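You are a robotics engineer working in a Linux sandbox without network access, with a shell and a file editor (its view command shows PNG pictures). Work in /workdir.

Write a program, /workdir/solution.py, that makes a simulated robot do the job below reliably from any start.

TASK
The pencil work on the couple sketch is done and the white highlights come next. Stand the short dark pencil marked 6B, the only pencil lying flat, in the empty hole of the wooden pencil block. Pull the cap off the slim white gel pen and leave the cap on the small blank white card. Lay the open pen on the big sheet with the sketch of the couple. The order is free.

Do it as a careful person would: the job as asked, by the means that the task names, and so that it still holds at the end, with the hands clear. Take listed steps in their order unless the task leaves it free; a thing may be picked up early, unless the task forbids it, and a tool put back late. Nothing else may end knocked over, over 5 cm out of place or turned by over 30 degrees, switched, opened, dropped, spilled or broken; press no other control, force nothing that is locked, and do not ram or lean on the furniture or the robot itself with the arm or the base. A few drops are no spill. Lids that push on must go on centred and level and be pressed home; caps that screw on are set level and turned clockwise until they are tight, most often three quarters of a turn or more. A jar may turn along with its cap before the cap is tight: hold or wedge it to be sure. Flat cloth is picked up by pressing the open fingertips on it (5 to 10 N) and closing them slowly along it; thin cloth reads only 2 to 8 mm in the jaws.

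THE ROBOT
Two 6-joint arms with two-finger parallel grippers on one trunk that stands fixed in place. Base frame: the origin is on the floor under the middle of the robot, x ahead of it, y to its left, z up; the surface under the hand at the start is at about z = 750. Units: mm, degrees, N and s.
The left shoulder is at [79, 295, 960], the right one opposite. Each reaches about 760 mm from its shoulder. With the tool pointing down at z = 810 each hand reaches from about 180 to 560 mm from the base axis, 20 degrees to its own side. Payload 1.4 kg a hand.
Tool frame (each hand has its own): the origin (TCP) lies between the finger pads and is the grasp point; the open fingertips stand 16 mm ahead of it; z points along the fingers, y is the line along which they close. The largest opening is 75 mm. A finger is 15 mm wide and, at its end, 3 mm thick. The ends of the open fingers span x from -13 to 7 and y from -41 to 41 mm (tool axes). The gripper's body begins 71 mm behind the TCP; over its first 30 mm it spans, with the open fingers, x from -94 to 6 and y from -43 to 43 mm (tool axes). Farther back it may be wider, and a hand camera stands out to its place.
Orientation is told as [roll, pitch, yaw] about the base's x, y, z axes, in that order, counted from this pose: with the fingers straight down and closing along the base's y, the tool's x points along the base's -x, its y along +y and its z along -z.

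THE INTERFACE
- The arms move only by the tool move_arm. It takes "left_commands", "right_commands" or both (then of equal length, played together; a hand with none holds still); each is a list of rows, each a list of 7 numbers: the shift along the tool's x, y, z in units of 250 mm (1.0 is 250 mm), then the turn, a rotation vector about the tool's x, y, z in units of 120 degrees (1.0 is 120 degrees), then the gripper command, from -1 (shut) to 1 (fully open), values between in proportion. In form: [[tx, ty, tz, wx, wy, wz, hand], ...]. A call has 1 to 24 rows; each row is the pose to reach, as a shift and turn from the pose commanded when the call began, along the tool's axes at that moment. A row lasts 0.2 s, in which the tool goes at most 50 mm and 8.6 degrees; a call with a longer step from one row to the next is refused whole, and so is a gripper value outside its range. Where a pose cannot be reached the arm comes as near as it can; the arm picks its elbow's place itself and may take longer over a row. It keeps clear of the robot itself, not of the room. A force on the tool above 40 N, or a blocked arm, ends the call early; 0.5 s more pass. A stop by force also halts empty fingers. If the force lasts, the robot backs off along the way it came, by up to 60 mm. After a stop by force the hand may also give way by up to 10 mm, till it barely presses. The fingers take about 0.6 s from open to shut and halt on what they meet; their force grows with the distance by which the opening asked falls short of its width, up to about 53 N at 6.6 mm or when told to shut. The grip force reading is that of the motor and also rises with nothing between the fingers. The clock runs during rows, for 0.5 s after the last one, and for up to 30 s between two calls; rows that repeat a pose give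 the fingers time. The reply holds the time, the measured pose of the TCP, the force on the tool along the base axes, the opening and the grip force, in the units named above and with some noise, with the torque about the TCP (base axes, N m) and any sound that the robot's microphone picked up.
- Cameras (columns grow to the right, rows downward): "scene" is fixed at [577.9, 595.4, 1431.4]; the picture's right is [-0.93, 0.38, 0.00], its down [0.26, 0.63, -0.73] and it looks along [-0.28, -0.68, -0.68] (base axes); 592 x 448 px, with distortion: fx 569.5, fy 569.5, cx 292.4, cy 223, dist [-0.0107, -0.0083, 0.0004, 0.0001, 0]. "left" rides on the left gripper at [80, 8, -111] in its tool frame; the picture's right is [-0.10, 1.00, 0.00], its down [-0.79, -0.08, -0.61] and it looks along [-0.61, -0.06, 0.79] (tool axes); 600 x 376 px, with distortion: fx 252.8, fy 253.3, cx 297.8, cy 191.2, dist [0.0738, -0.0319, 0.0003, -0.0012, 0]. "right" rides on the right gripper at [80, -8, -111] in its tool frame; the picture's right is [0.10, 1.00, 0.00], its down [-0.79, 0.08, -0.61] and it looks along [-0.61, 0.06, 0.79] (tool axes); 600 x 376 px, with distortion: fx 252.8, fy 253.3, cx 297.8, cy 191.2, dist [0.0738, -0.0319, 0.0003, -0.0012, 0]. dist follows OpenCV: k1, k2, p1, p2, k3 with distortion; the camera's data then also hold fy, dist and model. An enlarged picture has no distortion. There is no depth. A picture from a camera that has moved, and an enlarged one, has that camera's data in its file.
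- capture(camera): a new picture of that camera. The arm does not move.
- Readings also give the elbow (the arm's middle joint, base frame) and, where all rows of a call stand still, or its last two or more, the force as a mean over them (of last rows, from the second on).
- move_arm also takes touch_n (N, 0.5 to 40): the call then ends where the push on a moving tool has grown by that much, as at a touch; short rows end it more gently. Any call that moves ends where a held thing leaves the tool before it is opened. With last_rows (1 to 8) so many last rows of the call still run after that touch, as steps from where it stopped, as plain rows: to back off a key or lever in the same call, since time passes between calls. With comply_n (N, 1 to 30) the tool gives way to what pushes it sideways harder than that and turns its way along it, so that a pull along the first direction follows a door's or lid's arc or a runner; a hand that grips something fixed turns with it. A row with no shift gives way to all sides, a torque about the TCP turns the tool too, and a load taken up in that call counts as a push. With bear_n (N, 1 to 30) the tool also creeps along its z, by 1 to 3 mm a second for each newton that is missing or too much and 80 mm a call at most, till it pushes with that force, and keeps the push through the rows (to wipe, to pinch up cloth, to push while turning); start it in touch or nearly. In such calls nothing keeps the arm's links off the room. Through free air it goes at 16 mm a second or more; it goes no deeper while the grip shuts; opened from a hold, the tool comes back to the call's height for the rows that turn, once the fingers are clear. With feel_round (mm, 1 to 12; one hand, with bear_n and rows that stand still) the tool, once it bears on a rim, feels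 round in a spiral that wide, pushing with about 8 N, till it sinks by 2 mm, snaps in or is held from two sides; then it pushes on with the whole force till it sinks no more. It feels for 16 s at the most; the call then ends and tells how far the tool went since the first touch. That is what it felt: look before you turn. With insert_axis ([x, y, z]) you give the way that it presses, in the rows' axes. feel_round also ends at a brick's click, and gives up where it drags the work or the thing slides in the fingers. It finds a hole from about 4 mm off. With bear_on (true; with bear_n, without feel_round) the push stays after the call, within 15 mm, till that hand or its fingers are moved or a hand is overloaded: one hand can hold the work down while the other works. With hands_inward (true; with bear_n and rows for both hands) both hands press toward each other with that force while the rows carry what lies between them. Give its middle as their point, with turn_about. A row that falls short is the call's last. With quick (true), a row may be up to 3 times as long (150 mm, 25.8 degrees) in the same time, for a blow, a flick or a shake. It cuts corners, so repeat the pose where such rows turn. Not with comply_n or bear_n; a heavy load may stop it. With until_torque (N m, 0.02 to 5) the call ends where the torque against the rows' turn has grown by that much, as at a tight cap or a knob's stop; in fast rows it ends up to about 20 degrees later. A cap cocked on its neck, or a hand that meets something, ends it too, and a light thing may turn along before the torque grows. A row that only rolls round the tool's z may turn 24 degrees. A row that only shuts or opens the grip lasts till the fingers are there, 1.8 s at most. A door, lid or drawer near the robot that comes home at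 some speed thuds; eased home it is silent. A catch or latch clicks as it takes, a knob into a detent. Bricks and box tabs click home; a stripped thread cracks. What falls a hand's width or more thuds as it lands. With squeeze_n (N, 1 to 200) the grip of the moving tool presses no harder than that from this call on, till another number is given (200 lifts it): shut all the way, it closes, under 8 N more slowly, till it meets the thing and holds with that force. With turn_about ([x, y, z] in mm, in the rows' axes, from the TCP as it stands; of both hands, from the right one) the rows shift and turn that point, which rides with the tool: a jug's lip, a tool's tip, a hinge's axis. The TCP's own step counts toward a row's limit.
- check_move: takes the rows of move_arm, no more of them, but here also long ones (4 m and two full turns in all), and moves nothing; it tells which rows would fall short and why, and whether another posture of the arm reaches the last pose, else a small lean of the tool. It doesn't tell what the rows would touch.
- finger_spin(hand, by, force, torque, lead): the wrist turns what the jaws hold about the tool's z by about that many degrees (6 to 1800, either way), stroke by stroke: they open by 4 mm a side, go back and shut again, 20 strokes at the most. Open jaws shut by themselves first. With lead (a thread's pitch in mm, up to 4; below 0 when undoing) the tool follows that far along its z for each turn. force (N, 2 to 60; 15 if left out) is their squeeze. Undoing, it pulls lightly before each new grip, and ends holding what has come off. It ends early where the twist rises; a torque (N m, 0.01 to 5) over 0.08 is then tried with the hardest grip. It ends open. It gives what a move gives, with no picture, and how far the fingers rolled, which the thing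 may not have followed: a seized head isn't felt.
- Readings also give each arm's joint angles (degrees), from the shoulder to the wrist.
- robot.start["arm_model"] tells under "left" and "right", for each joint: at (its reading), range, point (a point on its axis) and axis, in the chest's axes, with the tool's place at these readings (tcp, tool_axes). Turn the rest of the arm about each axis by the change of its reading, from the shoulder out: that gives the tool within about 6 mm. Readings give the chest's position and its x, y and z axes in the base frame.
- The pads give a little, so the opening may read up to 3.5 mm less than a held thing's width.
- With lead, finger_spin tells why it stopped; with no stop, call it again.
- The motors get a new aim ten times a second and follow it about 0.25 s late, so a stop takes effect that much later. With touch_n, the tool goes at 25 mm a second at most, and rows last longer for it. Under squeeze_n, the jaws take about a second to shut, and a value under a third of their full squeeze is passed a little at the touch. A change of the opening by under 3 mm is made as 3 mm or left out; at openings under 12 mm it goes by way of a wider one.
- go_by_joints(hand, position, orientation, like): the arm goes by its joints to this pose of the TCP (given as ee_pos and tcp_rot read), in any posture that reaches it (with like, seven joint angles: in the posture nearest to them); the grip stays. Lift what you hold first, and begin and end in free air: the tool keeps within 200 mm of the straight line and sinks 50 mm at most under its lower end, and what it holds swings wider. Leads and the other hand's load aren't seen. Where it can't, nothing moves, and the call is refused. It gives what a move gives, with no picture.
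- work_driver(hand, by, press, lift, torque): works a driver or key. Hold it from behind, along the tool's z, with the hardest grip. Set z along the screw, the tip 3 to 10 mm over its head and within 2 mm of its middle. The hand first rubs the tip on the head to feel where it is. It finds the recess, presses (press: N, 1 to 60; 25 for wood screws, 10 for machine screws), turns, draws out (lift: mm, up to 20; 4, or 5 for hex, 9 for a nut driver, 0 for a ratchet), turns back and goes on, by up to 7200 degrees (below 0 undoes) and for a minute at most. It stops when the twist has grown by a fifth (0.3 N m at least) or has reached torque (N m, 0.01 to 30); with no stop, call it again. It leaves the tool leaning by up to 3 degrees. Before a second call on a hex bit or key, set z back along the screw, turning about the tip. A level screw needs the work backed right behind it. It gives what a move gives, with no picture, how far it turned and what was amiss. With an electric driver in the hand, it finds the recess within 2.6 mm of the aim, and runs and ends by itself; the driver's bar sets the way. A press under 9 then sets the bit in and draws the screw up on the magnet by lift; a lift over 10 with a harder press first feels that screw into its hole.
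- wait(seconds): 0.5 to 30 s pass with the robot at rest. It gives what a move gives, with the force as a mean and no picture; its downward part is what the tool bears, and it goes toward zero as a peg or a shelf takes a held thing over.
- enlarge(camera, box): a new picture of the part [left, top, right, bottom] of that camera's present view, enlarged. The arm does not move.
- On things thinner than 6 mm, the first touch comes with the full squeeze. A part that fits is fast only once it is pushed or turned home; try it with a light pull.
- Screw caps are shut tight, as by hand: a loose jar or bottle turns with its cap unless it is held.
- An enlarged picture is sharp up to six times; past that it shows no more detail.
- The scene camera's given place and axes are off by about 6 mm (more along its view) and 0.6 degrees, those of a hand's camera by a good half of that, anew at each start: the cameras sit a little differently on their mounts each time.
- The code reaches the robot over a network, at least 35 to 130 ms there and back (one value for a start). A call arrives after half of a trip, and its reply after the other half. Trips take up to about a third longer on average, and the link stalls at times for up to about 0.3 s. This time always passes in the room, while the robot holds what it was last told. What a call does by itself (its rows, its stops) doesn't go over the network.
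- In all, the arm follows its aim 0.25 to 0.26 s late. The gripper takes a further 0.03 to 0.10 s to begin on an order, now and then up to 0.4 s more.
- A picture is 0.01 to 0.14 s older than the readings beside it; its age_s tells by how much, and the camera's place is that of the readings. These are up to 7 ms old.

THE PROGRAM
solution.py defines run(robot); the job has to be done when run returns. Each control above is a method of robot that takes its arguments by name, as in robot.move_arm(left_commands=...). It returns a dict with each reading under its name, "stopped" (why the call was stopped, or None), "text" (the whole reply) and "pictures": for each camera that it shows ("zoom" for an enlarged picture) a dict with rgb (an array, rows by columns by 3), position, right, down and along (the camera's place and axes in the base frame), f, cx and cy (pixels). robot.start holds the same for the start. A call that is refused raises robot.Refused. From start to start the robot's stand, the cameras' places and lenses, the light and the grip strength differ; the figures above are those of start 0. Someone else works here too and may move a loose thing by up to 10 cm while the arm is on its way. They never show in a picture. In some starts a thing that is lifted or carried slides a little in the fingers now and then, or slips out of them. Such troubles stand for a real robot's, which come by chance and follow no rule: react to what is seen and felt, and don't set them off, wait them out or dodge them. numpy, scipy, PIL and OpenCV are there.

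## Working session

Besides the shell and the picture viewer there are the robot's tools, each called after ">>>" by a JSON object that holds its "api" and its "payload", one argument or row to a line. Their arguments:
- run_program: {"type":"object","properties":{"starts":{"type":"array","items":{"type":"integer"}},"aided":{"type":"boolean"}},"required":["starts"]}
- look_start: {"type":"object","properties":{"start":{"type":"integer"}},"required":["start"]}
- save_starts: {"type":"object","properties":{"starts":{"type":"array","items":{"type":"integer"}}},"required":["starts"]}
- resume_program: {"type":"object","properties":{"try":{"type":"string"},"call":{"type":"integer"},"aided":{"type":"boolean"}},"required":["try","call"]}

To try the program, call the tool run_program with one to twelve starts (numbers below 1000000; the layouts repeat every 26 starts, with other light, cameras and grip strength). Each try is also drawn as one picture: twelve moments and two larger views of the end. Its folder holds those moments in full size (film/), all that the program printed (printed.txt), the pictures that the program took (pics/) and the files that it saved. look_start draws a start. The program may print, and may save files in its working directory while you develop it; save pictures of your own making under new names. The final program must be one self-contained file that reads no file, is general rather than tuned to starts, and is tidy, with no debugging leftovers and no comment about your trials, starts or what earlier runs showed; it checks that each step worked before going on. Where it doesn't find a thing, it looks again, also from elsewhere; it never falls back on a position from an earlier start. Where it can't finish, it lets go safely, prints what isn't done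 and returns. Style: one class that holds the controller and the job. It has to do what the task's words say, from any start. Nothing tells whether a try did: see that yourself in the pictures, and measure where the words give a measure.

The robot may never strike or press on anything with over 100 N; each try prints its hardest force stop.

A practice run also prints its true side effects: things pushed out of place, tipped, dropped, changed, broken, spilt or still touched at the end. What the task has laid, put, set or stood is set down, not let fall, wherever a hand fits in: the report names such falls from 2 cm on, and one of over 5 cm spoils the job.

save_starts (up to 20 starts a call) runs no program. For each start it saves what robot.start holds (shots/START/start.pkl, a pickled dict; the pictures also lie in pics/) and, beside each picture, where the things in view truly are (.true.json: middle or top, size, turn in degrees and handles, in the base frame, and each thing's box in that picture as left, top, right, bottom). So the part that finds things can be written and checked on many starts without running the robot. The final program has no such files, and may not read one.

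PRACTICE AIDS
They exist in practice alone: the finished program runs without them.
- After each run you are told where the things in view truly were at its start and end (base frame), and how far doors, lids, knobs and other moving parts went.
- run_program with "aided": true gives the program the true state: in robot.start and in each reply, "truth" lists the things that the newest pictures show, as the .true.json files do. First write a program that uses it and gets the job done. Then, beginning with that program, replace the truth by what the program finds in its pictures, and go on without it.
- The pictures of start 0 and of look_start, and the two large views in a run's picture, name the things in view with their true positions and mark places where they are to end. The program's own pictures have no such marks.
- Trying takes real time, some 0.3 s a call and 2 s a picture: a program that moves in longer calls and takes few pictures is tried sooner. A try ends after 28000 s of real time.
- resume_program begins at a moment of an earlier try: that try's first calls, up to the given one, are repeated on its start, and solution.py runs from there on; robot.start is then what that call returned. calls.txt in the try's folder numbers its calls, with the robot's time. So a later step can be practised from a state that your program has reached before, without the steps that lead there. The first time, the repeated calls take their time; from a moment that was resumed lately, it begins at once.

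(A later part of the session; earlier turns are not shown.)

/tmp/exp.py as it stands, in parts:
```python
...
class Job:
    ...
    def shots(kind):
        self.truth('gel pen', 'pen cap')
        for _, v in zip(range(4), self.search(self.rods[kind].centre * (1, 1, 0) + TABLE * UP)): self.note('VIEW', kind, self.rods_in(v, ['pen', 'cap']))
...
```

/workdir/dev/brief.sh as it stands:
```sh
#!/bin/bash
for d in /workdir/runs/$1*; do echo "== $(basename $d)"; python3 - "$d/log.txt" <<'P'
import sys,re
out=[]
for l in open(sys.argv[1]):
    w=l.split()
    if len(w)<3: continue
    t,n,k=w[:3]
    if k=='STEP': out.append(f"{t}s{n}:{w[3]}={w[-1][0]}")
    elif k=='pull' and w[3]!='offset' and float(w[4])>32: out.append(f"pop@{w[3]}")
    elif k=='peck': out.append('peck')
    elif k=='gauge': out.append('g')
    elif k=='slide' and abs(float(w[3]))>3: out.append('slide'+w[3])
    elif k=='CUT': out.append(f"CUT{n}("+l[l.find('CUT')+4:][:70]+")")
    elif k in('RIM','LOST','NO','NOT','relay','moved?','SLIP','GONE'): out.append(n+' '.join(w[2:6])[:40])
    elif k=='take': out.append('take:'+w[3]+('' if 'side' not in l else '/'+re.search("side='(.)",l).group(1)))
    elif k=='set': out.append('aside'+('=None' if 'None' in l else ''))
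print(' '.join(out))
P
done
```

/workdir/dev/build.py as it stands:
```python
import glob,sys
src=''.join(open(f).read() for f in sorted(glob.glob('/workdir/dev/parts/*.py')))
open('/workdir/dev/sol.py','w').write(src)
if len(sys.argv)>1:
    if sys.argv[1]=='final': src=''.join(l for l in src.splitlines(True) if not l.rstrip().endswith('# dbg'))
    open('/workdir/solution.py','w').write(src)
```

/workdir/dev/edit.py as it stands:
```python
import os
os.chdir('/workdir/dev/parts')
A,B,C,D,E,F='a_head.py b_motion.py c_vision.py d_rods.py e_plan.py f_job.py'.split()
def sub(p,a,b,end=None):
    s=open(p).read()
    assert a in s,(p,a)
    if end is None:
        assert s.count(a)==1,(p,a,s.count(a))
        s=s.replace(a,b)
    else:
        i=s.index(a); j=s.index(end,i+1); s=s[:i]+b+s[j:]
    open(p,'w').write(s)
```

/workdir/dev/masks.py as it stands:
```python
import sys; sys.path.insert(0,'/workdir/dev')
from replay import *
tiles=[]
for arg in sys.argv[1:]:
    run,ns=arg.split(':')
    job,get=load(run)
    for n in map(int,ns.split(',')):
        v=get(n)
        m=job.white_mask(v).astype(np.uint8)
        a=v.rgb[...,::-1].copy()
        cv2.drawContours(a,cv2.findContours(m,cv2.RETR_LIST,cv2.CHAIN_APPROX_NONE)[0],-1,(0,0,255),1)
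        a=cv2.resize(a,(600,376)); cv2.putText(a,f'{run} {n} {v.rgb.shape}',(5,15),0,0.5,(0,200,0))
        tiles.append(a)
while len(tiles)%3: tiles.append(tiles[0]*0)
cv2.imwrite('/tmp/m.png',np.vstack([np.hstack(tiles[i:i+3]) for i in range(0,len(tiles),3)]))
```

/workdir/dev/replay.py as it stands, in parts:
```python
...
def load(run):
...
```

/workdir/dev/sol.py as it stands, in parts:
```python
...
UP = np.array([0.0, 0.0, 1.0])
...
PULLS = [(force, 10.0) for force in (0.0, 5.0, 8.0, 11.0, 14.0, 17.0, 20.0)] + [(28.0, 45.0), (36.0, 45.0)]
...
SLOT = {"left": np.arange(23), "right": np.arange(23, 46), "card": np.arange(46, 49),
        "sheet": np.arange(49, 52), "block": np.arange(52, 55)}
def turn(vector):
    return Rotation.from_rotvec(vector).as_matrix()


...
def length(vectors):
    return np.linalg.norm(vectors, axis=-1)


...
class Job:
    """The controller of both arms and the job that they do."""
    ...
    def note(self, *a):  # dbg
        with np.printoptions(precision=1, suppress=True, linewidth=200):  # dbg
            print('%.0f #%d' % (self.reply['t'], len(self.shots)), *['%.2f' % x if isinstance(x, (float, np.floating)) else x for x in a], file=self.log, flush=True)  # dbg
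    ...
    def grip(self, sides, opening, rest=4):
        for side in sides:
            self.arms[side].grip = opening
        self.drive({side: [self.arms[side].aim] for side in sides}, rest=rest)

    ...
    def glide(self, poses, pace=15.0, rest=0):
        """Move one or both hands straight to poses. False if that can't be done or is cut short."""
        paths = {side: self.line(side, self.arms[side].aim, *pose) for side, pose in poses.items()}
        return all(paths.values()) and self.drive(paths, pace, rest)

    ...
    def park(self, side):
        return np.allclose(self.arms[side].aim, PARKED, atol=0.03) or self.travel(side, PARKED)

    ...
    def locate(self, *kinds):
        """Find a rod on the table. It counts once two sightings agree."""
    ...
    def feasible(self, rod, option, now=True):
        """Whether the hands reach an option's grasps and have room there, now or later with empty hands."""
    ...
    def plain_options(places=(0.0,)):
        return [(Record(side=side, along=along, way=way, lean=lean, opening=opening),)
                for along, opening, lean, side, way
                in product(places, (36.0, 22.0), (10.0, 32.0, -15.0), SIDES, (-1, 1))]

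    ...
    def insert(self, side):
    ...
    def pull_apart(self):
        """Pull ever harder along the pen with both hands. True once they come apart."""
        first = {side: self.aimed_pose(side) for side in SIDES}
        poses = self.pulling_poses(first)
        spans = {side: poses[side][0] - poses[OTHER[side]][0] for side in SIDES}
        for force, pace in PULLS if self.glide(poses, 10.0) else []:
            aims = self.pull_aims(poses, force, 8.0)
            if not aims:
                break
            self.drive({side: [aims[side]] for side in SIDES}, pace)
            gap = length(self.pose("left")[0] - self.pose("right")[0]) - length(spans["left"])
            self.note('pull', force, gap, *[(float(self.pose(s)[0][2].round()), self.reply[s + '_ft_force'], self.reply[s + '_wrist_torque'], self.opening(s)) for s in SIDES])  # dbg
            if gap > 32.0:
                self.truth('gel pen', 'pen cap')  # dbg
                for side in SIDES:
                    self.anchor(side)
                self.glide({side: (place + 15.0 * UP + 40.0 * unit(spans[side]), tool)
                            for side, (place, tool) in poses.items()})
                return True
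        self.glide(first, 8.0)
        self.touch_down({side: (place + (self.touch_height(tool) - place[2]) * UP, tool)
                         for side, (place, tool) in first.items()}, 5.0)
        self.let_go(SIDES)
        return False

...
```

```bash
cd /workdir/dev && cat > /tmp/e.py <<'EOF'
import sys; sys.path.insert(0,'/workdir/dev')
from edit import *
sub(F,'''        for force, pace in PULLS if self.glide(poses, 10.0) else []:
''','''        self.glide(poses, 10.0)
        for force, pace in PULLS:
''')
EOF
python3 /tmp/e.py
cat > exp_fault.txt <<'EOF'


class Faulty(Job):
    """Practice only: the program's own stand-ins for a moved, slid or dropped thing."""
    fired = False
    def fire(self):
        self.fired = True; self.note('SLIP injected', self.fault)
    def shove(self, kind, d, a):
        rod = self.locate(kind)
        spot = Record(kind=kind, centre=rod.centre + (d[0], d[1], 0), axis=turn(np.radians(a) * UP) @ rod.axis)
        o = next(o for o in self.plain_options() if self.feasible(rod, o) and self.feasible(spot, o))
        self.fire()
        assert Job.pick(self, rod, o) and Job.lay(self, o[0].side, spot)
        self.rods[kind] = rod
        self.park(o[0].side)
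    def drop(self, side):
        self.fire(); self.grip([side], 30.0); self.grip([side], 0.0)
    def pick(self, rod, option):
        f = self.fault
        if not self.fired and f[0] == 'shove' and f[1] == rod.kind: self.shove(*f[1:])
        return Job.pick(self, rod, option)
    def lay(self, side, spot, name=None):
        f = self.fault
        if not self.fired and f[0] == 'drop' and f[1] == self.held[side].kind: self.drop(side)
        return Job.lay(self, side, spot, name)
    def pass_on(self, side, name):
        f = self.fault
        if not self.fired and f[0] == 'box' and f[1] == name and side == 'left':
            self.fire(); self.state[SLOT[name]] += f[2]
        return Job.pass_on(self, side, name)
    def way_in(self, side, held):
        f = self.fault
        if not self.fired and self.held[side]:
            if f[:2] == ('box', 'block'): self.fire(); self.state[SLOT['block']] += f[2]
            if f[:2] == ('drop', 'pencil'): self.drop(side)
            if f[0] == 'slide':
                self.fire(); held.centre = held.centre + f[1] * held.axis
                r = turn([0, np.radians(f[2]), 0]); held.centre, held.axis = r @ held.centre, r @ held.axis
        return Job.way_in(self, side, held)


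def run(robot):
    job = Faulty(robot)
    job.fault = min(FAULTS, key=lambda f: length(np.array(f[0]) - (robot.start['left_ee_pos'] + robot.start['right_ee_pos'] + list(robot.start['pictures']['scene']['position']))))[1]
    try:
        job.run()
    finally:
        pickle.dump((job.shots, {k: v for k, v in robot.start.items()}), open('shots.pkl', 'wb'))
EOF
cat > mkfault.py <<'EOF'
import pickle,glob,sys,subprocess
subprocess.run(['python3','/workdir/dev/build.py'])
F=eval(sys.argv[1]); out=[]
for s,f in F.items():
    st=pickle.load(open(glob.glob(f'/workdir/runs/01[567]_start{s}/shots.pkl')[0],'rb'))[1]
    out.append((st['left_ee_pos']+st['right_ee_pos']+[float(x) for x in st['pictures']['scene']['position']],f))
open('/workdir/solution.py','w').write(open('/workdir/dev/sol.py').read()+open('/workdir/dev/exp_fault.txt').read()+'\nFAULTS = %r\n'%out)
EOF
python3 mkfault.py "{113:('shove','capped pen',(60,-20),24),109:('shove','pencil',(50,30),-30),110:('drop','cap'),111:('drop','pen'),112:('drop','pencil'),114:('box','card',(40,-70,0.2)),115:('box','block',(20,60,0.1)),118:('slide',7,8)}"
```

```text
(no output)
```

>>> {"api": "run_program", "payload": {
  "starts": [113,109,110,111,112,114,115,118],
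  "aided": true
}}

```text
start 113: the program ran to its end; ended at 286 s after 226 calls; force stops 0; side effects: none; picture: runs/018_start113/film.png
truly, at the start (base frame, mm): drawing pencil middle [330.0, 50.0, 753.0], turned 0.0 degrees; hole 4 of the pencil block top [424.0, -100.0, 758.0], turned 0.0 degrees; gel pen middle [350.0, 200.0, 755.0], turned -90.0 degrees; sketch sheet middle [625.0, 108.0, 750.0], its own corners [[476.0, 212.0, 750.0], [477.0, 2.0, 750.0], [774.0, 3.0, 750.0], [773.0, 213.0, 750.0]], 100% lying open; drawing pencil middle [340.0, -100.0, 845.0], turned 11.0 degrees; drawing pencil middle [368.0, -100.0, 836.0], turned -7.0 degrees; drawing pencil middle [396.0, -100.0, 839.0], turned -12.0 degrees; drawing pencil middle [452.0, -100.0, 845.0], turned -1.0 degrees; pen cap middle [350.0, 143.0, 757.0], turned -90.0 degrees; pencil block middle [410.0, -100.0, 775.0], turned 0.0 degrees; drawing pencil middle [480.0, -100.0, 836.0], turned -1.0 degrees; small mount board middle [390.0, 380.0, 751.0], turned -90.0 degrees; block eraser middle [550.0, -175.0, 756.0], turned 10.0 degrees; battery eraser middle [583.0, -244.0, 759.0], turned -6.0 degrees; blending brush middle [645.0, 265.0, 754.0], turned -179.0 degrees; blending stump middle [661.0, 254.0, 755.0], turned 180.0 degrees
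truly, at the end (base frame, mm): drawing pencil middle [424.0, -100.0, 816.0], turned -71.0 degrees; hole 4 of the pencil block top [424.0, -100.0, 758.0], turned 0.0 degrees; gel pen middle [584.0, 107.0, 755.0], turned -68.0 degrees; sketch sheet middle [625.0, 108.0, 750.0], its own corners [[476.0, 212.0, 750.0], [477.0, 2.0, 750.0], [774.0, 3.0, 750.0], [773.0, 213.0, 750.0]], 100% lying open; pen cap middle [387.0, 376.0, 759.0], turned -163.0 degrees; small mount board middle [390.0, 380.0, 751.0], turned -90.0 degrees; drawing pencil middle [340.0, -100.0, 845.0], turned 3.0 degrees; drawing pencil middle [368.0, -100.0, 836.0], turned 13.0 degrees; drawing pencil middle [396.0, -100.0, 839.0], turned 0.0 degrees; drawing pencil middle [452.0, -100.0, 845.0], turned -1.0 degrees; drawing pencil middle [480.0, -100.0, 836.0], turned 12.0 degrees; pencil block middle [410.0, -100.0, 775.0], turned 0.0 degrees; battery eraser middle [583.0, -244.0, 759.0], turned -6.0 degrees; shavings tray middle [438.0, -652.0, 773.0], turned -90.0 degrees; sandpaper lead pointer middle [590.0, -325.0, 754.0], turned 3.0 degrees; eraser button middle [604.0, -247.0, 769.0], slid to -0.0 (shut 0.0, open 2.0)
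truly, parts that move: eraser button slides from 0 (shut) to 2 (open) mm: -0 at the start, -0 to -0 on the way, -0 at the end

start 109: the program ran to its end; ended at 251 s after 196 calls; force stops 0; side effects: none; picture: runs/018_start109/film.png
truly, at the start (base frame, mm): drawing pencil middle [330.0, -50.0, 753.0], turned 0.0 degrees; hole 4 of the pencil block top [424.0, -200.0, 758.0], turned 0.0 degrees; gel pen middle [350.0, 100.0, 755.0], turned -90.0 degrees; sketch sheet middle [625.0, 8.0, 750.0], its own corners [[476.0, 112.0, 750.0], [477.0, -98.0, 750.0], [774.0, -97.0, 750.0], [773.0, 113.0, 750.0]], 100% lying open; drawing pencil middle [340.0, -200.0, 845.0], turned 11.0 degrees; drawing pencil middle [368.0, -200.0, 836.0], turned -7.0 degrees; drawing pencil middle [396.0, -200.0, 839.0], turned -12.0 degrees; drawing pencil middle [452.0, -200.0, 845.0], turned -1.0 degrees; drawing pencil middle [480.0, -200.0, 836.0], turned -1.0 degrees; pencil block middle [410.0, -200.0, 775.0], turned 0.0 degrees; pen cap middle [350.0, 43.0, 757.0], turned -90.0 degrees; small mount board middle [390.0, 280.0, 751.0], turned -90.0 degrees; block eraser middle [550.0, -275.0, 756.0], turned 10.0 degrees; battery eraser middle [583.0, -344.0, 759.0], turned -6.0 degrees; blending brush middle [645.0, 165.0, 754.0], turned -179.0 degrees; eraser button middle [604.0, -347.0, 769.0], slid to -0.0 (shut 0.0, open 2.0)
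truly, at the end (base frame, mm): drawing pencil middle [424.0, -200.0, 816.0], turned -43.0 degrees; hole 4 of the pencil block top [425.0, -200.0, 758.0], turned 0.0 degrees; gel pen middle [583.0, 8.0, 755.0], turned -61.0 degrees; sketch sheet middle [624.0, 8.0, 750.0], its own corners [[475.0, 112.0, 750.0], [476.0, -98.0, 750.0], [773.0, -96.0, 750.0], [772.0, 114.0, 750.0]], 100% lying open; drawing pencil middle [341.0, -200.0, 845.0], turned 0.0 degrees; drawing pencil middle [369.0, -200.0, 836.0], turned 5.0 degrees; drawing pencil middle [397.0, -200.0, 839.0], turned 10.0 degrees; drawing pencil middle [453.0, -200.0, 845.0], turned 6.0 degrees; pen cap middle [389.0, 279.0, 759.0], turned -91.0 degrees; small mount board middle [390.0, 280.0, 751.0], turned -90.0 degrees; drawing pencil middle [481.0, -200.0, 836.0], turned 9.0 degrees; pencil block middle [411.0, -200.0, 775.0], turned 0.0 degrees; block eraser middle [550.0, -275.0, 756.0], turned 10.0 degrees; battery eraser middle [583.0, -344.0, 759.0], turned -6.0 degrees; eraser button middle [604.0, -347.0, 769.0], slid to -0.0 (shut 0.0, open 2.0); sandpaper lead pointer middle [590.0, -425.0, 754.0], turned 3.0 degrees
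truly, parts that move: eraser button slides from 0 (shut) to 2 (open) mm: -0 at the start, -0 to -0 on the way, -0 at the end; eraser nib turns from 0 (shut) to 360 (open) degrees: -0 at the start, -0 to -0 on the way, -0 at the end

start 110: the program ran to its end; ended at 183 s after 160 calls; force stops 0; side effects: none; picture: runs/018_start110/film.png
truly, at the start (base frame, mm): drawing pencil middle [330.0, 50.0, 753.0], turned 0.0 degrees; hole 4 of the pencil block top [424.0, -100.0, 758.0], turned 0.0 degrees; gel pen middle [350.0, 200.0, 755.0], turned -90.0 degrees; sketch sheet middle [625.0, 108.0, 750.0], its own corners [[476.0, 212.0, 750.0], [477.0, 2.0, 750.0], [774.0, 3.0, 750.0], [773.0, 213.0, 750.0]], 100% lying open; drawing pencil middle [340.0, -100.0, 845.0], turned 11.0 degrees; drawing pencil middle [368.0, -100.0, 836.0], turned -7.0 degrees; drawing pencil middle [396.0, -100.0, 839.0], turned -12.0 degrees; drawing pencil middle [452.0, -100.0, 845.0], turned -1.0 degrees; pen cap middle [350.0, 143.0, 757.0], turned -90.0 degrees; drawing pencil middle [480.0, -100.0, 836.0], turned -1.0 degrees; pencil block middle [410.0, -100.0, 775.0], turned 0.0 degrees; small mount board middle [390.0, 380.0, 751.0], turned -90.0 degrees; block eraser middle [550.0, -175.0, 756.0], turned 10.0 degrees; blending brush middle [645.0, 265.0, 754.0], turned -179.0 degrees; blending stump middle [661.0, 254.0, 755.0], turned 180.0 degrees; battery eraser middle [583.0, -244.0, 759.0], turned -6.0 degrees
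truly, at the end (base frame, mm): drawing pencil middle [425.0, -103.0, 816.0], turned -60.0 degrees; hole 4 of the pencil block top [424.0, -102.0, 758.0], turned -1.0 degrees; gel pen middle [585.0, 106.0, 755.0], turned -63.0 degrees; sketch sheet middle [625.0, 108.0, 750.0], its own corners [[476.0, 212.0, 750.0], [477.0, 2.0, 750.0], [774.0, 3.0, 750.0], [773.0, 213.0, 750.0]], 100% lying open; pen cap middle [388.0, 376.0, 759.0], turned 111.0 degrees; small mount board middle [390.0, 380.0, 751.0], turned -90.0 degrees; drawing pencil middle [340.0, -101.0, 845.0], turned 10.0 degrees; drawing pencil middle [368.0, -101.0, 836.0], turned 8.0 degrees; drawing pencil middle [396.0, -102.0, 839.0], turned 7.0 degrees; drawing pencil middle [452.0, -102.0, 845.0], turned -1.0 degrees; drawing pencil middle [480.0, -102.0, 836.0], turned 0.0 degrees; pencil block middle [410.0, -102.0, 775.0], turned -1.0 degrees; battery eraser middle [583.0, -244.0, 759.0], turned -6.0 degrees; sandpaper lead pointer middle [590.0, -325.0, 754.0], turned 3.0 degrees; block eraser middle [550.0, -175.0, 756.0], turned 10.0 degrees; eraser button middle [604.0, -247.0, 769.0], slid to -0.0 (shut 0.0, open 2.0)
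truly, parts that move: eraser button slides from 0 (shut) to 2 (open) mm: -0 at the start, -0 to -0 on the way, -0 at the end

start 111: the program ran to its end; ended at 373 s after 398 calls; force stops 0; side effects: gel pen was dropped, not set down; gel pen was let fall 5 cm into its place; picture: runs/018_start111/film.png
truly, at the start (base frame, mm): drawing pencil middle [280.0, 0.0, 753.0], turned 0.0 degrees; hole 4 of the pencil block top [374.0, -150.0, 758.0], turned 0.0 degrees; gel pen middle [300.0, 150.0, 755.0], turned -90.0 degrees; sketch sheet middle [575.0, 58.0, 750.0], its own corners [[426.0, 162.0, 750.0], [427.0, -48.0, 750.0], [724.0, -47.0, 750.0], [723.0, 163.0, 750.0]], 100% lying open; drawing pencil middle [290.0, -150.0, 845.0], turned 11.0 degrees; drawing pencil middle [318.0, -150.0, 836.0], turned -7.0 degrees; drawing pencil middle [346.0, -150.0, 839.0], turned -12.0 degrees; drawing pencil middle [402.0, -150.0, 845.0], turned -1.0 degrees; drawing pencil middle [430.0, -150.0, 836.0], turned -1.0 degrees; pen cap middle [300.0, 93.0, 757.0], turned -90.0 degrees; pencil block middle [360.0, -150.0, 775.0], turned 0.0 degrees; small mount board middle [340.0, 330.0, 751.0], turned -90.0 degrees; block eraser middle [500.0, -225.0, 756.0], turned 10.0 degrees; battery eraser middle [533.0, -294.0, 759.0], turned -6.0 degrees; eraser button middle [554.0, -297.0, 769.0], slid to -0.0 (shut 0.0, open 2.0); blending brush middle [595.0, 215.0, 754.0], turned -179.0 degrees
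truly, at the end (base frame, mm): drawing pencil middle [374.0, -150.0, 816.0], turned 87.0 degrees; hole 4 of the pencil block top [374.0, -150.0, 758.0], turned 0.0 degrees; gel pen middle [259.0, 230.0, 755.0], turned -91.0 degrees; sketch sheet middle [575.0, 58.0, 750.0], its own corners [[426.0, 162.0, 750.0], [427.0, -48.0, 750.0], [724.0, -47.0, 750.0], [723.0, 163.0, 750.0]], 100% lying open; pen cap middle [341.0, 338.0, 759.0], turned -149.0 degrees; small mount board middle [340.0, 330.0, 751.0], turned -90.0 degrees; drawing pencil middle [318.0, -150.0, 836.0], turned 2.0 degrees; drawing pencil middle [346.0, -150.0, 839.0], turned 1.0 degrees; drawing pencil middle [402.0, -150.0, 845.0], turned 4.0 degrees; drawing pencil middle [430.0, -150.0, 836.0], turned 1.0 degrees; pencil block middle [360.0, -150.0, 775.0], turned 0.0 degrees; battery eraser middle [533.0, -294.0, 759.0], turned -6.0 degrees; block eraser middle [500.0, -225.0, 756.0], turned 10.0 degrees; eraser button middle [554.0, -297.0, 769.0], slid to -0.0 (shut 0.0, open 2.0); sandpaper lead pointer middle [540.0, -375.0, 754.0], turned 3.0 degrees; shading study middle [580.0, -545.0, 751.0], turned -2.0 degrees
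truly, parts that move: eraser button slides from 0 (shut) to 2 (open) mm: -0 at the start, -0 to -0 on the way, -0 at the end; eraser nib turns from 0 (shut) to 360 (open) degrees: -0 at the start, -0 to -0 on the way, -0 at the end
Not done: lay the open pen on the sheet

start 112: the program ran to its end; ended at 274 s after 205 calls; force stops 0; side effects: none; picture: runs/018_start112/film.png
truly, at the start (base frame, mm): drawing pencil middle [330.0, -50.0, 753.0], turned 0.0 degrees; hole 4 of the pencil block top [424.0, -200.0, 758.0], turned 0.0 degrees; gel pen middle [350.0, 100.0, 755.0], turned -90.0 degrees; sketch sheet middle [625.0, 8.0, 750.0], its own corners [[476.0, 113.0, 750.0], [477.0, -97.0, 750.0], [774.0, -97.0, 750.0], [773.0, 113.0, 750.0]], 100% lying open; drawing pencil middle [340.0, -200.0, 845.0], turned 11.0 degrees; drawing pencil middle [368.0, -200.0, 836.0], turned -7.0 degrees; drawing pencil middle [396.0, -200.0, 839.0], turned -12.0 degrees; drawing pencil middle [452.0, -200.0, 845.0], turned -1.0 degrees; drawing pencil middle [480.0, -200.0, 836.0], turned -1.0 degrees; pencil block middle [410.0, -200.0, 775.0], turned 0.0 degrees; pen cap middle [350.0, 43.0, 757.0], turned -90.0 degrees; small mount board middle [390.0, 280.0, 751.0], turned -90.0 degrees; block eraser middle [550.0, -275.0, 756.0], turned 10.0 degrees; battery eraser middle [584.0, -344.0, 759.0], turned -6.0 degrees; kneaded eraser middle [665.0, -270.0, 756.0]; blue artificial flower bunch middle [697.0, -142.0, 784.0], turned -90.0 degrees
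truly, at the end (base frame, mm): drawing pencil middle [423.0, -200.0, 816.0], turned -138.0 degrees; hole 4 of the pencil block top [424.0, -200.0, 758.0], turned 0.0 degrees; gel pen middle [580.0, 10.0, 755.0], turned -66.0 degrees; sketch sheet middle [621.0, 10.0, 750.0], its own corners [[472.0, 114.0, 750.0], [473.0, -96.0, 750.0], [770.0, -94.0, 750.0], [769.0, 116.0, 750.0]], 100% lying open; drawing pencil middle [340.0, -200.0, 845.0], turned 6.0 degrees; drawing pencil middle [368.0, -200.0, 836.0], turned 3.0 degrees; drawing pencil middle [396.0, -200.0, 839.0], turned -5.0 degrees; drawing pencil middle [452.0, -200.0, 845.0], turned 1.0 degrees; pen cap middle [385.0, 282.0, 759.0], turned -107.0 degrees; small mount board middle [390.0, 280.0, 751.0], turned -90.0 degrees; drawing pencil middle [480.0, -200.0, 836.0], turned 0.0 degrees; pencil block middle [410.0, -200.0, 775.0], turned 0.0 degrees; block eraser middle [550.0, -275.0, 756.0], turned 10.0 degrees; battery eraser middle [584.0, -344.0, 759.0], turned -6.0 degrees; eraser button middle [604.0, -346.0, 769.0], slid to -0.0 (shut 0.0, open 2.0); sandpaper lead pointer middle [590.0, -425.0, 754.0], turned 3.0 degrees
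truly, parts that move: eraser button slides from 0 (shut) to 2 (open) mm: -0 at the start, -0 to -0 on the way, -0 at the end; eraser nib turns from 0 (shut) to 360 (open) degrees: -0 at the start, -0 to -0 on the way, -0 at the end

start 114: the program ran to its end; ended at 214 s after 157 calls; force stops 0; side effects: none; picture: runs/018_start114/film.png
truly, at the start (base frame, mm): drawing pencil middle [280.0, 0.0, 753.0], turned 0.0 degrees; hole 4 of the pencil block top [374.0, -150.0, 758.0], turned 0.0 degrees; gel pen middle [300.0, 150.0, 755.0], turned -90.0 degrees; sketch sheet middle [575.0, 58.0, 750.0], its own corners [[426.0, 162.0, 750.0], [427.0, -48.0, 750.0], [724.0, -47.0, 750.0], [723.0, 163.0, 750.0]], 100% lying open; drawing pencil middle [290.0, -150.0, 845.0], turned 11.0 degrees; drawing pencil middle [318.0, -150.0, 836.0], turned -7.0 degrees; drawing pencil middle [346.0, -150.0, 839.0], turned -12.0 degrees; drawing pencil middle [402.0, -150.0, 845.0], turned -1.0 degrees; pen cap middle [300.0, 93.0, 757.0], turned -90.0 degrees; drawing pencil middle [430.0, -150.0, 836.0], turned -1.0 degrees; pencil block middle [360.0, -150.0, 775.0], turned 0.0 degrees; small mount board middle [340.0, 330.0, 751.0], turned -90.0 degrees; block eraser middle [500.0, -225.0, 756.0], turned 10.0 degrees; battery eraser middle [533.0, -294.0, 759.0], turned -6.0 degrees; blending brush middle [595.0, 215.0, 754.0], turned -179.0 degrees; blending stump middle [611.0, 204.0, 755.0], turned 180.0 degrees
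truly, at the end (base frame, mm): drawing pencil middle [375.0, -151.0, 816.0], turned -89.0 degrees; hole 4 of the pencil block top [374.0, -150.0, 758.0], turned 0.0 degrees; gel pen middle [575.0, 59.0, 755.0], turned -38.0 degrees; sketch sheet middle [574.0, 58.0, 750.0], its own corners [[426.0, 163.0, 750.0], [426.0, -47.0, 750.0], [723.0, -47.0, 750.0], [723.0, 163.0, 750.0]], 100% lying open; pen cap middle [335.0, 323.0, 759.0], turned -20.0 degrees; small mount board middle [340.0, 330.0, 751.0], turned -90.0 degrees; drawing pencil middle [290.0, -150.0, 845.0], turned -2.0 degrees; drawing pencil middle [318.0, -150.0, 836.0], turned 2.0 degrees; drawing pencil middle [346.0, -150.0, 839.0], turned 16.0 degrees; drawing pencil middle [402.0, -150.0, 845.0], turned -1.0 degrees; drawing pencil middle [430.0, -150.0, 836.0], turned 8.0 degrees; pencil block middle [360.0, -150.0, 775.0], turned 0.0 degrees; battery eraser middle [533.0, -294.0, 759.0], turned -6.0 degrees; block eraser middle [500.0, -225.0, 756.0], turned 10.0 degrees; eraser button middle [554.0, -297.0, 769.0], slid to -0.0 (shut 0.0, open 2.0); sandpaper lead pointer middle [540.0, -375.0, 754.0], turned 3.0 degrees
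truly, parts that move: eraser button slides from 0 (shut) to 2 (open) mm: -0 at the start, -0 to -0 on the way, -0 at the end; eraser nib turns from 0 (shut) to 360 (open) degrees: -0 at the start, -0 to -0 on the way, -0 at the end

start 115: the program ran to its end; ended at 235 s after 189 calls; force stops 0; side effects: pencil block tipped; pencil block was pushed out of place; pencilb is still touched; picture: runs/018_start115/film.png
truly, at the start (base frame, mm): drawing pencil middle [330.0, -50.0, 753.0], turned 0.0 degrees; hole 4 of the pencil block top [424.0, -200.0, 758.0], turned 0.0 degrees; gel pen middle [350.0, 100.0, 755.0], turned -90.0 degrees; sketch sheet middle [625.0, 8.0, 750.0], its own corners [[476.0, 112.0, 750.0], [477.0, -98.0, 750.0], [774.0, -97.0, 750.0], [773.0, 113.0, 750.0]], 100% lying open; drawing pencil middle [340.0, -200.0, 845.0], turned 11.0 degrees; drawing pencil middle [368.0, -200.0, 836.0], turned -7.0 degrees; drawing pencil middle [396.0, -200.0, 839.0], turned -12.0 degrees; drawing pencil middle [452.0, -200.0, 845.0], turned -1.0 degrees; pen cap middle [350.0, 43.0, 757.0], turned -90.0 degrees; drawing pencil middle [480.0, -200.0, 836.0], turned -1.0 degrees; pencil block middle [410.0, -200.0, 775.0], turned 0.0 degrees; small mount board middle [390.0, 280.0, 751.0], turned -90.0 degrees; block eraser middle [550.0, -275.0, 756.0], turned 10.0 degrees; blending brush middle [645.0, 165.0, 754.0], turned -179.0 degrees; blending stump middle [661.0, 154.0, 755.0], turned 180.0 degrees; battery eraser middle [583.0, -344.0, 759.0], turned -6.0 degrees
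truly, at the end (base frame, mm): drawing pencil middle [305.0, -370.0, 1002.0], turned -5.0 degrees; hole 4 of the pencil block top [334.0, -266.0, 775.0], turned -37.0 degrees; gel pen middle [350.0, 100.0, 755.0], turned -90.0 degrees; sketch sheet middle [625.0, 8.0, 750.0], its own corners [[476.0, 112.0, 750.0], [477.0, -98.0, 750.0], [774.0, -97.0, 750.0], [773.0, 113.0, 750.0]], 100% lying open; drawing pencil middle [299.0, -352.0, 769.0], turned -130.0 degrees; drawing pencil middle [331.0, -365.0, 770.0], turned -125.0 degrees; drawing pencil middle [263.0, -319.0, 769.0], turned -124.0 degrees; pencil block middle [312.0, -271.0, 775.0], turned -37.0 degrees; drawing pencil middle [242.0, -297.0, 770.0], turned -125.0 degrees; drawing pencil middle [213.0, -286.0, 769.0], turned -127.0 degrees; small mount board middle [390.0, 280.0, 751.0], turned -90.0 degrees; block eraser middle [550.0, -275.0, 756.0], turned 10.0 degrees; battery eraser middle [583.0, -344.0, 759.0], turned -6.0 degrees; eraser button middle [604.0, -347.0, 769.0], slid to -0.0 (shut 0.0, open 2.0); sandpaper lead pointer middle [590.0, -425.0, 754.0], turned 3.0 degrees; pen cap middle [350.0, 43.0, 757.0], turned -90.0 degrees
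truly, parts that move: eraser button slides from 0 (shut) to 2 (open) mm: -0 at the start, -0 to -0 on the way, -0 at the end; eraser nib turns from 0 (shut) to 360 (open) degrees: -0 at the start, -0 to -0 on the way, -0 at the end
Not done: stand the pencil in the block
Not done: pull the cap off the pen
Not done: lay the open pen on the sheet
Not done: leave the cap on the card

start 118: the program ran to its end; ended at 255 s after 207 calls; force stops 0; side effects: none; picture: runs/018_start118/film.png
truly, at the start (base frame, mm): drawing pencil middle [330.0, -50.0, 753.0], turned 0.0 degrees; hole 4 of the pencil block top [424.0, -200.0, 758.0], turned 0.0 degrees; gel pen middle [350.0, 100.0, 755.0], turned -90.0 degrees; sketch sheet middle [625.0, 8.0, 750.0], its own corners [[476.0, 112.0, 750.0], [477.0, -98.0, 750.0], [774.0, -97.0, 750.0], [773.0, 113.0, 750.0]], 100% lying open; drawing pencil middle [340.0, -200.0, 845.0], turned 11.0 degrees; drawing pencil middle [368.0, -200.0, 836.0], turned -7.0 degrees; drawing pencil middle [396.0, -200.0, 839.0], turned -12.0 degrees; drawing pencil middle [452.0, -200.0, 845.0], turned -1.0 degrees; drawing pencil middle [480.0, -200.0, 836.0], turned -1.0 degrees; pen cap middle [350.0, 43.0, 757.0], turned -90.0 degrees; pencil block middle [410.0, -200.0, 775.0], turned 0.0 degrees; small mount board middle [390.0, 280.0, 751.0], turned -90.0 degrees; block eraser middle [550.0, -275.0, 756.0], turned 10.0 degrees; battery eraser middle [583.0, -344.0, 759.0], turned -6.0 degrees; eraser button middle [604.0, -347.0, 769.0], slid to -0.0 (shut 0.0, open 2.0); blending brush middle [645.0, 165.0, 754.0], turned -179.0 degrees
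truly, at the end (base frame, mm): drawing pencil middle [424.0, -200.0, 816.0], turned 132.0 degrees; hole 4 of the pencil block top [425.0, -200.0, 758.0], turned 0.0 degrees; gel pen middle [588.0, 7.0, 755.0], turned -49.0 degrees; sketch sheet middle [625.0, 8.0, 750.0], its own corners [[476.0, 112.0, 750.0], [477.0, -98.0, 750.0], [774.0, -97.0, 750.0], [773.0, 113.0, 750.0]], 100% lying open; drawing pencil middle [341.0, -200.0, 845.0], turned 1.0 degrees; drawing pencil middle [369.0, -200.0, 836.0], turned 3.0 degrees; drawing pencil middle [397.0, -200.0, 839.0], turned 3.0 degrees; pen cap middle [385.0, 274.0, 759.0], turned -150.0 degrees; drawing pencil middle [453.0, -200.0, 845.0], turned 11.0 degrees; small mount board middle [390.0, 280.0, 751.0], turned -90.0 degrees; drawing pencil middle [481.0, -200.0, 836.0], turned 9.0 degrees; pencil block middle [411.0, -200.0, 775.0], turned 0.0 degrees; block eraser middle [550.0, -275.0, 756.0], turned 10.0 degrees; battery eraser middle [583.0, -344.0, 759.0], turned -6.0 degrees; eraser button middle [604.0, -347.0, 769.0], slid to -0.0 (shut 0.0, open 2.0); sandpaper lead pointer middle [590.0, -425.0, 754.0], turned 3.0 degrees
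truly, parts that move: eraser button slides from 0 (shut) to 2 (open) mm: -0 at the start, -0 to -0 on the way, -0 at the end; eraser nib turns from 0 (shut) to 360 (open) degrees: -0 at the start, -0 to -0 on the way, -0 at the end
```

```bash
cd /workdir && python3 dev/build.py dev; dev/brief.sh 018 | cut -c1-700; echo; grep -A28 "SLIP" runs/018_start111/log.txt | cut -c1-210; echo; grep -A26 "SLIP" runs/018_start115/log.txt | cut -c1-210
```

```text
== 018_start109
take:pencil/r #11SLIP injected ('shove', 'pencil', 60s#14:stand=F take:capped/l pop@14.00 aside 116s#19:pull=T 136s#21:lay=T take:cap/l 169s#27:leave=T take:pencil/r g peck g g peck 238s#48:stand=T 238s#48:pull=T 245s#49:lay=T 248s#50:leave=T
== 018_start110
take:pencil/l g g peck #23RIM [ 0.4 -1.4 g g peck 66s#32:stand=T take:capped/l pop@17.00 aside #37SLIP injected ('drop', 'cap') #37LOST right cap 118s#37:pull=T 138s#39:lay=T take:cap/l 176s#45:leave=T 176s#47:stand=T 176s#47:pull=T 178s#48:lay=T
== 018_start111
take:pencil/l g peck 66s#22:stand=T take:capped/l pop@17.00 aside 124s#27:pull=T #27SLIP injected ('drop', 'pen') #27LOST left pen #64NOT FOUND ('pen',) 180s#64:lay=F take:cap/l 214s#70:leave=T 214s#72:stand=T 214s#72:pull=T #108NOT FOUND ('pen',) 251s#108:lay=F #144NOT FOUND ('pen',) 286s#144:lay=F #180NOT FOUND ('pen',) 326s#180:lay=F #216NOT FOUND ('pen',) 368s#216:lay=F
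== 018_start112
take:pencil/r #12SLIP injected ('drop', 'pencil') #12LOST right pencil 57s#12:stand=F take:capped/l pop@17.00 aside 119s#17:pull=T 139s#19:lay=T take:cap/l 172s#24:leave=T take:pencil/r g g peck #43RIM [ 0.2 1.5 g g peck 261s#52:stand=T 261s#52:pull=T 268s#53:lay=T 270s#54:leave=T
== 018_start113
take:pencil/l slide-4.40 g g g g peck 76s#33:stand=T take:capped/l #35SLIP injected ('shove', 'capped 122s#39:pull=F 122s#39:lay=F 122s#39:leave=F 132s#44:stand=T take:capped #46relay (namespace(side='left', along=np.f aside take:capped/l pop@17.00 aside 223s#53:pull=T 244s#55:lay=T take:cap/l 279s#64:leave=T 279s#66:stand=T 279s#66:pull=T 282s#67:lay=T
== 018_start114
take:pencil/l g g peck 76s#26:stand=T take:capped/l pop@17.00 aside 134s#31:pull=T 153s#33:lay=T take:cap/l #36SLIP injected ('box', 'card', #41moved? card 333.86 3.95 #41moved? sheet 28.95 374.57 #41moved? block 28.95 337.86 205s#43:leave=T 205s#45:stand=T 205s#45:pull=T 209s#46:lay=T
== 018_start115
take:pencil/r #13SLIP injected ('box', 'block', #15moved? sheet 461.28 319.49 #15moved? block 344.49 2.25 #23moved? sheet 343.24 329.51 #23moved? card 343.24 333.77 #23moved? block 343.24 50.54 #25moved? sheet 341.01 272.44 #25moved? block 297.44 12.97 #33moved? sheet 323.94 162.96 #33moved? block 187.96 11.10 aside CUT#33(stopped in row 1 (right hand): the arm was blocked (hand on something ) aside CUT#33(stopped in row 1 (right hand): the arm was blocked (hand on something ) aside CUT#33(stopped in row 1 (right hand): the arm was blocked (hand on something ) 100s#33:stand=F #34moved? sheet 442.25 286.40 #34moved? card 311.40 374.78 #34moved? block 311.40 6.91 take:capped/l #34NO ROOM right
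== 018_start118
take:pencil/r #12SLIP injected ('slide', 7, aside 47s#12:stand=F take:capped/l pop@20.00 aside 102s#17:pull=T 121s#19:lay=T take:cap/l 153s#24:leave=T take:pencil/r g g peck #39RIM [ 2.1 1.1 g g peck #47RIM [-0.1 1.4 -0.3] g g peck 239s#56:stand=T 239s#56:pull=T 248s#57:lay=T 251s#58:leave=T

124 #27 SLIP injected ('drop', 'pen')
127 #27 travel right route 5 to [ 305.7 -362.6 1008.7] [-15.  -8. 102.  70.  90.   0.] needed [27. 27.]
133 #27 travel left route 0 to [539.7  90.4 787.9] [ 19.4  43.5  92.8   7.   72.1 -19.2] needed [27.  11.2]
136 #27 LOST left pen
136 #27 vantage left [-122.1   38.4  338.3] 1.00
136 #27 travel left route 0 to [538.6  69.1 987.9] [11.2 44.4 51.4 58.3 54.8 57.1] needed [27. 27.]
140 #28 reg left {'sheet': 0.71} cost 3.31 d [-0.5 -0.1 -0.8]
140 #28   white [604.3 -46.7 755.5] 179.04 size 36.24 [ 8.2  7.9  7.9  6.6  7.7  9.  13.4 11.6 13.  10.  11.2  8.3]
140 #28   white [601.6 208.7 755.5] -179.74 size 130.56 [ 8.6 11.  10.8 11.1 10.9 11.1 11.  11.  11.1 11.2 10.9  7.7]
140 #30   white [602.3 209.1 755.5] -179.71 size 132.35 [ 8.3 11.1 11.2 10.8 11.3 11.  11.1 11.3 11.1 11.1 11.   8.1]
140 #30 vantage left [ -7.7  26.3 321.9] 1.74
140 #30 travel left route 0 to [582.8  29.6 944.8] [ 36.5  49.9  50.3  50.2 107.1 -89.8] needed [27. 27.]
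146 #31 reg left {'sheet': 0.77} cost 1.64 d [-0.3  0.3 -0.4]
146 #33 travel left route 0 to [ 299.   368.3 1007.5] [-15.  -8. 102.  70.  90.   0.] needed [27. 27.]
151 #33 vantage right [-110.8    9.4  286.4] 1.24
151 #33 travel right route 1 to [508.4 118.5 905. ] [ 57.1  61.1  49.4  38.4 131.2 -93.5] needed [27. 27.]
157 #34 reg right {'sheet': 0.68} cost 8.39 d [-1.8  0.8 -1. ]
157 #35   white [641.   90.3 755.5] 48.79 size 27.87 [11.3 13.  14.9 13.   6.3  6.3  6.4  6.   5.2  5.6  5.8  4.1]
157 #36 vantage right [-94.2 -81.8 346. ] 1.17
157 #36 travel right route 0 to [476.   34.8 955.4] [  49.3   33.    77.1   42.6  109.8 -104.7] needed [27. 27.]
159 #37 reg right {'sheet': 0.62, 'block': 0.63} cost 5.97 d [-0.7  0.2 -0.4]
159 #37   white [603.9 207.9 755.5] 179.86 size 130.84 [ 8.8 11.5 12.2 12.1 12.5 12.2 13.  12.8 13.  12.7 12.1  7.1]
159 #37   white [364.5 795.5 755.5] 153.36 size 62.28 [ 0.4  2.8  3.9  4.4  5.5  6.   7.6  7.6  8.6  9.3 10.2  8.8]
159 #38   white [604.1 207.7 755.5] -179.99 size 131.94 [ 8.2 10.8 11.3 11.2 11.4 11.2 11.5 11.5 11.6 11.5 11.1  7.9]
159 #39   white [642.8  91.5 755.5] 57.72 size 30.55 [11.3 14.9 14.9 13.7  5.9  6.7  6.8  5.6  6.   6.2  6.3  4.9]
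159 #39   white [604.6 207.8 755.5] -179.98 size 131.11 [ 8.5 11.2 11.2 11.4 11.5 11.6 11.6 11.6 11.8 11.9 11.4  8.3]
159 #39 travel left route 0 to [ 330.  300. 1005.] [-1.  10.8 84.2 84.3 87.6  0.4] needed [27. 27.]
161 #40 reg left {'card': 1.0, 'sheet': 0.74, 'block': 0.33} cost 2.42 d [ 0.1  0.1 -0.1]
161 #40   white [259.4  88.5 755.5] 80.02 size 29.76 [ 8.5 10.5 10.7 10.7 11.8 11.4 11.7 11.6 12.3 14.  15.5 16.7]

39 #13 SLIP injected ('box', 'block', (20, 60, 0.1))
39 #13 vantage left [-252.7  190.5  177.5] 0.58
39 #13 travel right route 17 to [ 442.1 -213.2  886.3] [  -9.1   42.6   81.2   82.    24.7 -113.9] needed [12. 12.]
48 #13 travel left route 0 to [281.6 -58.7 960.6] [ 56.6   4.9 107.3  27.9  92.   17.8] needed [27. 27.]
51 #14 reg right {'card': 0.82, 'sheet': 0.12} cost 37.10 d [-0.7  0.2  0.6]
51 #15   moved? sheet 461.28 319.49
51 #15   moved? block 344.49 2.25
51 #15 reg left {'sheet': 0.68, 'block': 0.83} cost 27.25 d [-1.   0.8 -2.5]
51 #17 vantage left [-101.4  140.1  290. ] 0.83
51 #17 travel left route 0 to [ 384.2 -128.8  934.6] [39.  38.9 72.9 38.4 60.3 64.4] needed [27. 27.]
54 #18 reg left {'sheet': 0.41, 'block': 0.82} cost 4.98 d [-0.9 -0.5  1.1]
54 #18 vantage left [-124.6  137.9   96.9] 0.80
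54 #18 travel right route 0 to [ 401.4 -272.9  886.3] [ -20.9   26.1  106.9   61.9   23.1 -101.7] needed [ 27.  -14.3]
56 #18 travel left route 0 to [ 425.9 -118.2  877. ] [43.9 33.5 94.4  6.2 87.8 49.6] needed [27. 27.]
58 #19 reg right {'card': 0.99, 'sheet': 0.28} cost 3.80 d [0.4 0.1 1. ]
58 #20 reg left {'sheet': 0.81} cost 0.77 d [ 0.2 -0.1 -0.2]
58 #22   hole left [9. 9. 0.] 0.03 1.00
58 #22 vantage left [-84.   97.5 307.9] 1.08
58 #22 travel left route 0 to [349.4 -85.  913.3] [39.9 53.1 45.5 83.4 69.2 82.2] needed [27. 27.]
61 #23   moved? sheet 343.24 329.51
61 #23   moved? card 343.24 333.77
61 #23   moved? block 343.24 50.54
61 #23 reg left {'card': 0.5, 'sheet': 0.19, 'block': 0.67} cost 75.54 d [ 0.4  0.6 -1.9]
61 #23 vantage left [-145.9  229.5  156.4] 0.91
61 #23 travel right route 0 to [ 364.3 -287.4  886.4] [-25.4  -3.  144.4   9.2  26.4 -52.4] needed [27.  18.1]
63 #23 travel left route 0 to [ 353.5 -104.5  917.7] [41.2 28.6 90.9 24.4 62.5 35.4] needed [27. 27.]
66 #24 reg right {'card': 0.89, 'sheet': 0.58} cost 3.44 d [-0.1  0.1  0.7]
```

```bash
cd /workdir && awk '$2>="#40" && $2<="#70" && length($2)==3' runs/018_start111/log.txt | grep "white \[2[3-9]\|reg" | cut -c1-170; ls runs/018_start111/v04[0-9]* runs/018_start111/v05[0-9]* | tr '\n' ' '; cd dev; python3 masks.py 018_start111:40,46,52,58
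```

```text
161 #40 reg left {'card': 1.0, 'sheet': 0.74, 'block': 0.33} cost 2.42 d [ 0.1  0.1 -0.1]
161 #40   white [259.4  88.5 755.5] 80.02 size 29.76 [ 8.5 10.5 10.7 10.7 11.8 11.4 11.7 11.6 12.3 14.  15.5 16.7]
166 #44 reg right {'sheet': 0.87, 'block': 0.93} cost 6.16 d [ 0.1  0.3 -0.6]
168 #47 reg left {'sheet': 0.77, 'block': 0.56} cost 1.37 d [-0.1  0.  -0. ]
170 #50 reg right {'card': 0.22, 'sheet': 0.86, 'block': 0.44} cost 5.21 d [-0.  -0.1 -0.2]
172 #54 reg left {'sheet': 0.85, 'block': 0.91} cost 1.77 d [ 0. -0. -0.]
172 #54   white [259.3  88.9 755.5] 80.95 size 30.90 [ 8.5 11.1 11.7 12.  11.3 11.6 12.7 11.3 12.7 13.8 15.3 17. ]
174 #57 reg right {'card': 1.0, 'sheet': 0.64, 'block': 0.64} cost 9.53 d [ 0.1 -0.2 -0.1]
174 #57   white [260.3  92.2 755.5] 80.92 size 28.33 [12.3 13.1 12.9 13.  13.2 13.1 14.7 14.2 15.5 14.6 14.7 15.8]
174 #57   white [253.9 231.3 755.5] 89.29 size 145.82 [ 7.1 10.  11.6 10.9 11.2 11.1 11.1 10.9 11.  11.4 10.9 10. ]
177 #58 reg left {'card': 1.0, 'sheet': 0.84, 'block': 0.26} cost 5.33 d [ 0.  -0.1  0.1]
180 #62 reg right {'sheet': 0.94, 'block': 0.72} cost 12.24 d [-0.   0.2 -0.2]
186 #65 reg left {'sheet': 0.77} cost 1.28 d [ 0.1 -0.3 -0.1]
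186 #65   white [259.2  89.3 755.5] 80.76 size 31.10 [ 9.8 11.  11.4 11.4 12.2 12.3 12.2 11.1 11.9 12.9 14.6 14. ]
191 #66 reg left {'sheet': 0.24, 'block': 0.23} cost 1.61 d [ 0.1 -0.1 -0. ]
194 #67 reg left {'block': 0.16} cost 0.06 d [-0.  0. -0.]
207 #68 reg left {'card': 0.64} cost 0.88 d [-0.2 -0.5 -0. ]
214 #69 reg left {'card': 1.0} cost 1.65 d [-0.  -0.1 -0.5]
214 #69   white [253.7 233.9 755.5] 89.29 size 145.02 [ 6.6  8.9 10.1 10.2 10.2  9.9  9.8  9.8  9.6  9.6  9.4  9.3]
runs/018_start111/v040_l.png runs/018_start111/v041_l.png runs/018_start111/v042_l.png runs/018_start111/v043_l.png runs/018_start111/v044_r.png runs/018_start111/v045_r.png runs/018_start111/v046_r.png runs/018_start111/v047_l.png runs/018_start111/v048_l.png runs/018_start111/v049_l.png runs/018_start111/v050_r.png runs/018_start111/v051_r.png runs/018_start111/v052_r.png runs/018_start111/v053_r.png runs/018_start111/v054_l.png runs/018_start111/v055_l.png runs/018_start111/v056_l.png runs/018_start111/v057_r.png runs/018_start111/v058_l.png runs/018_start111/v059_l.png 
```

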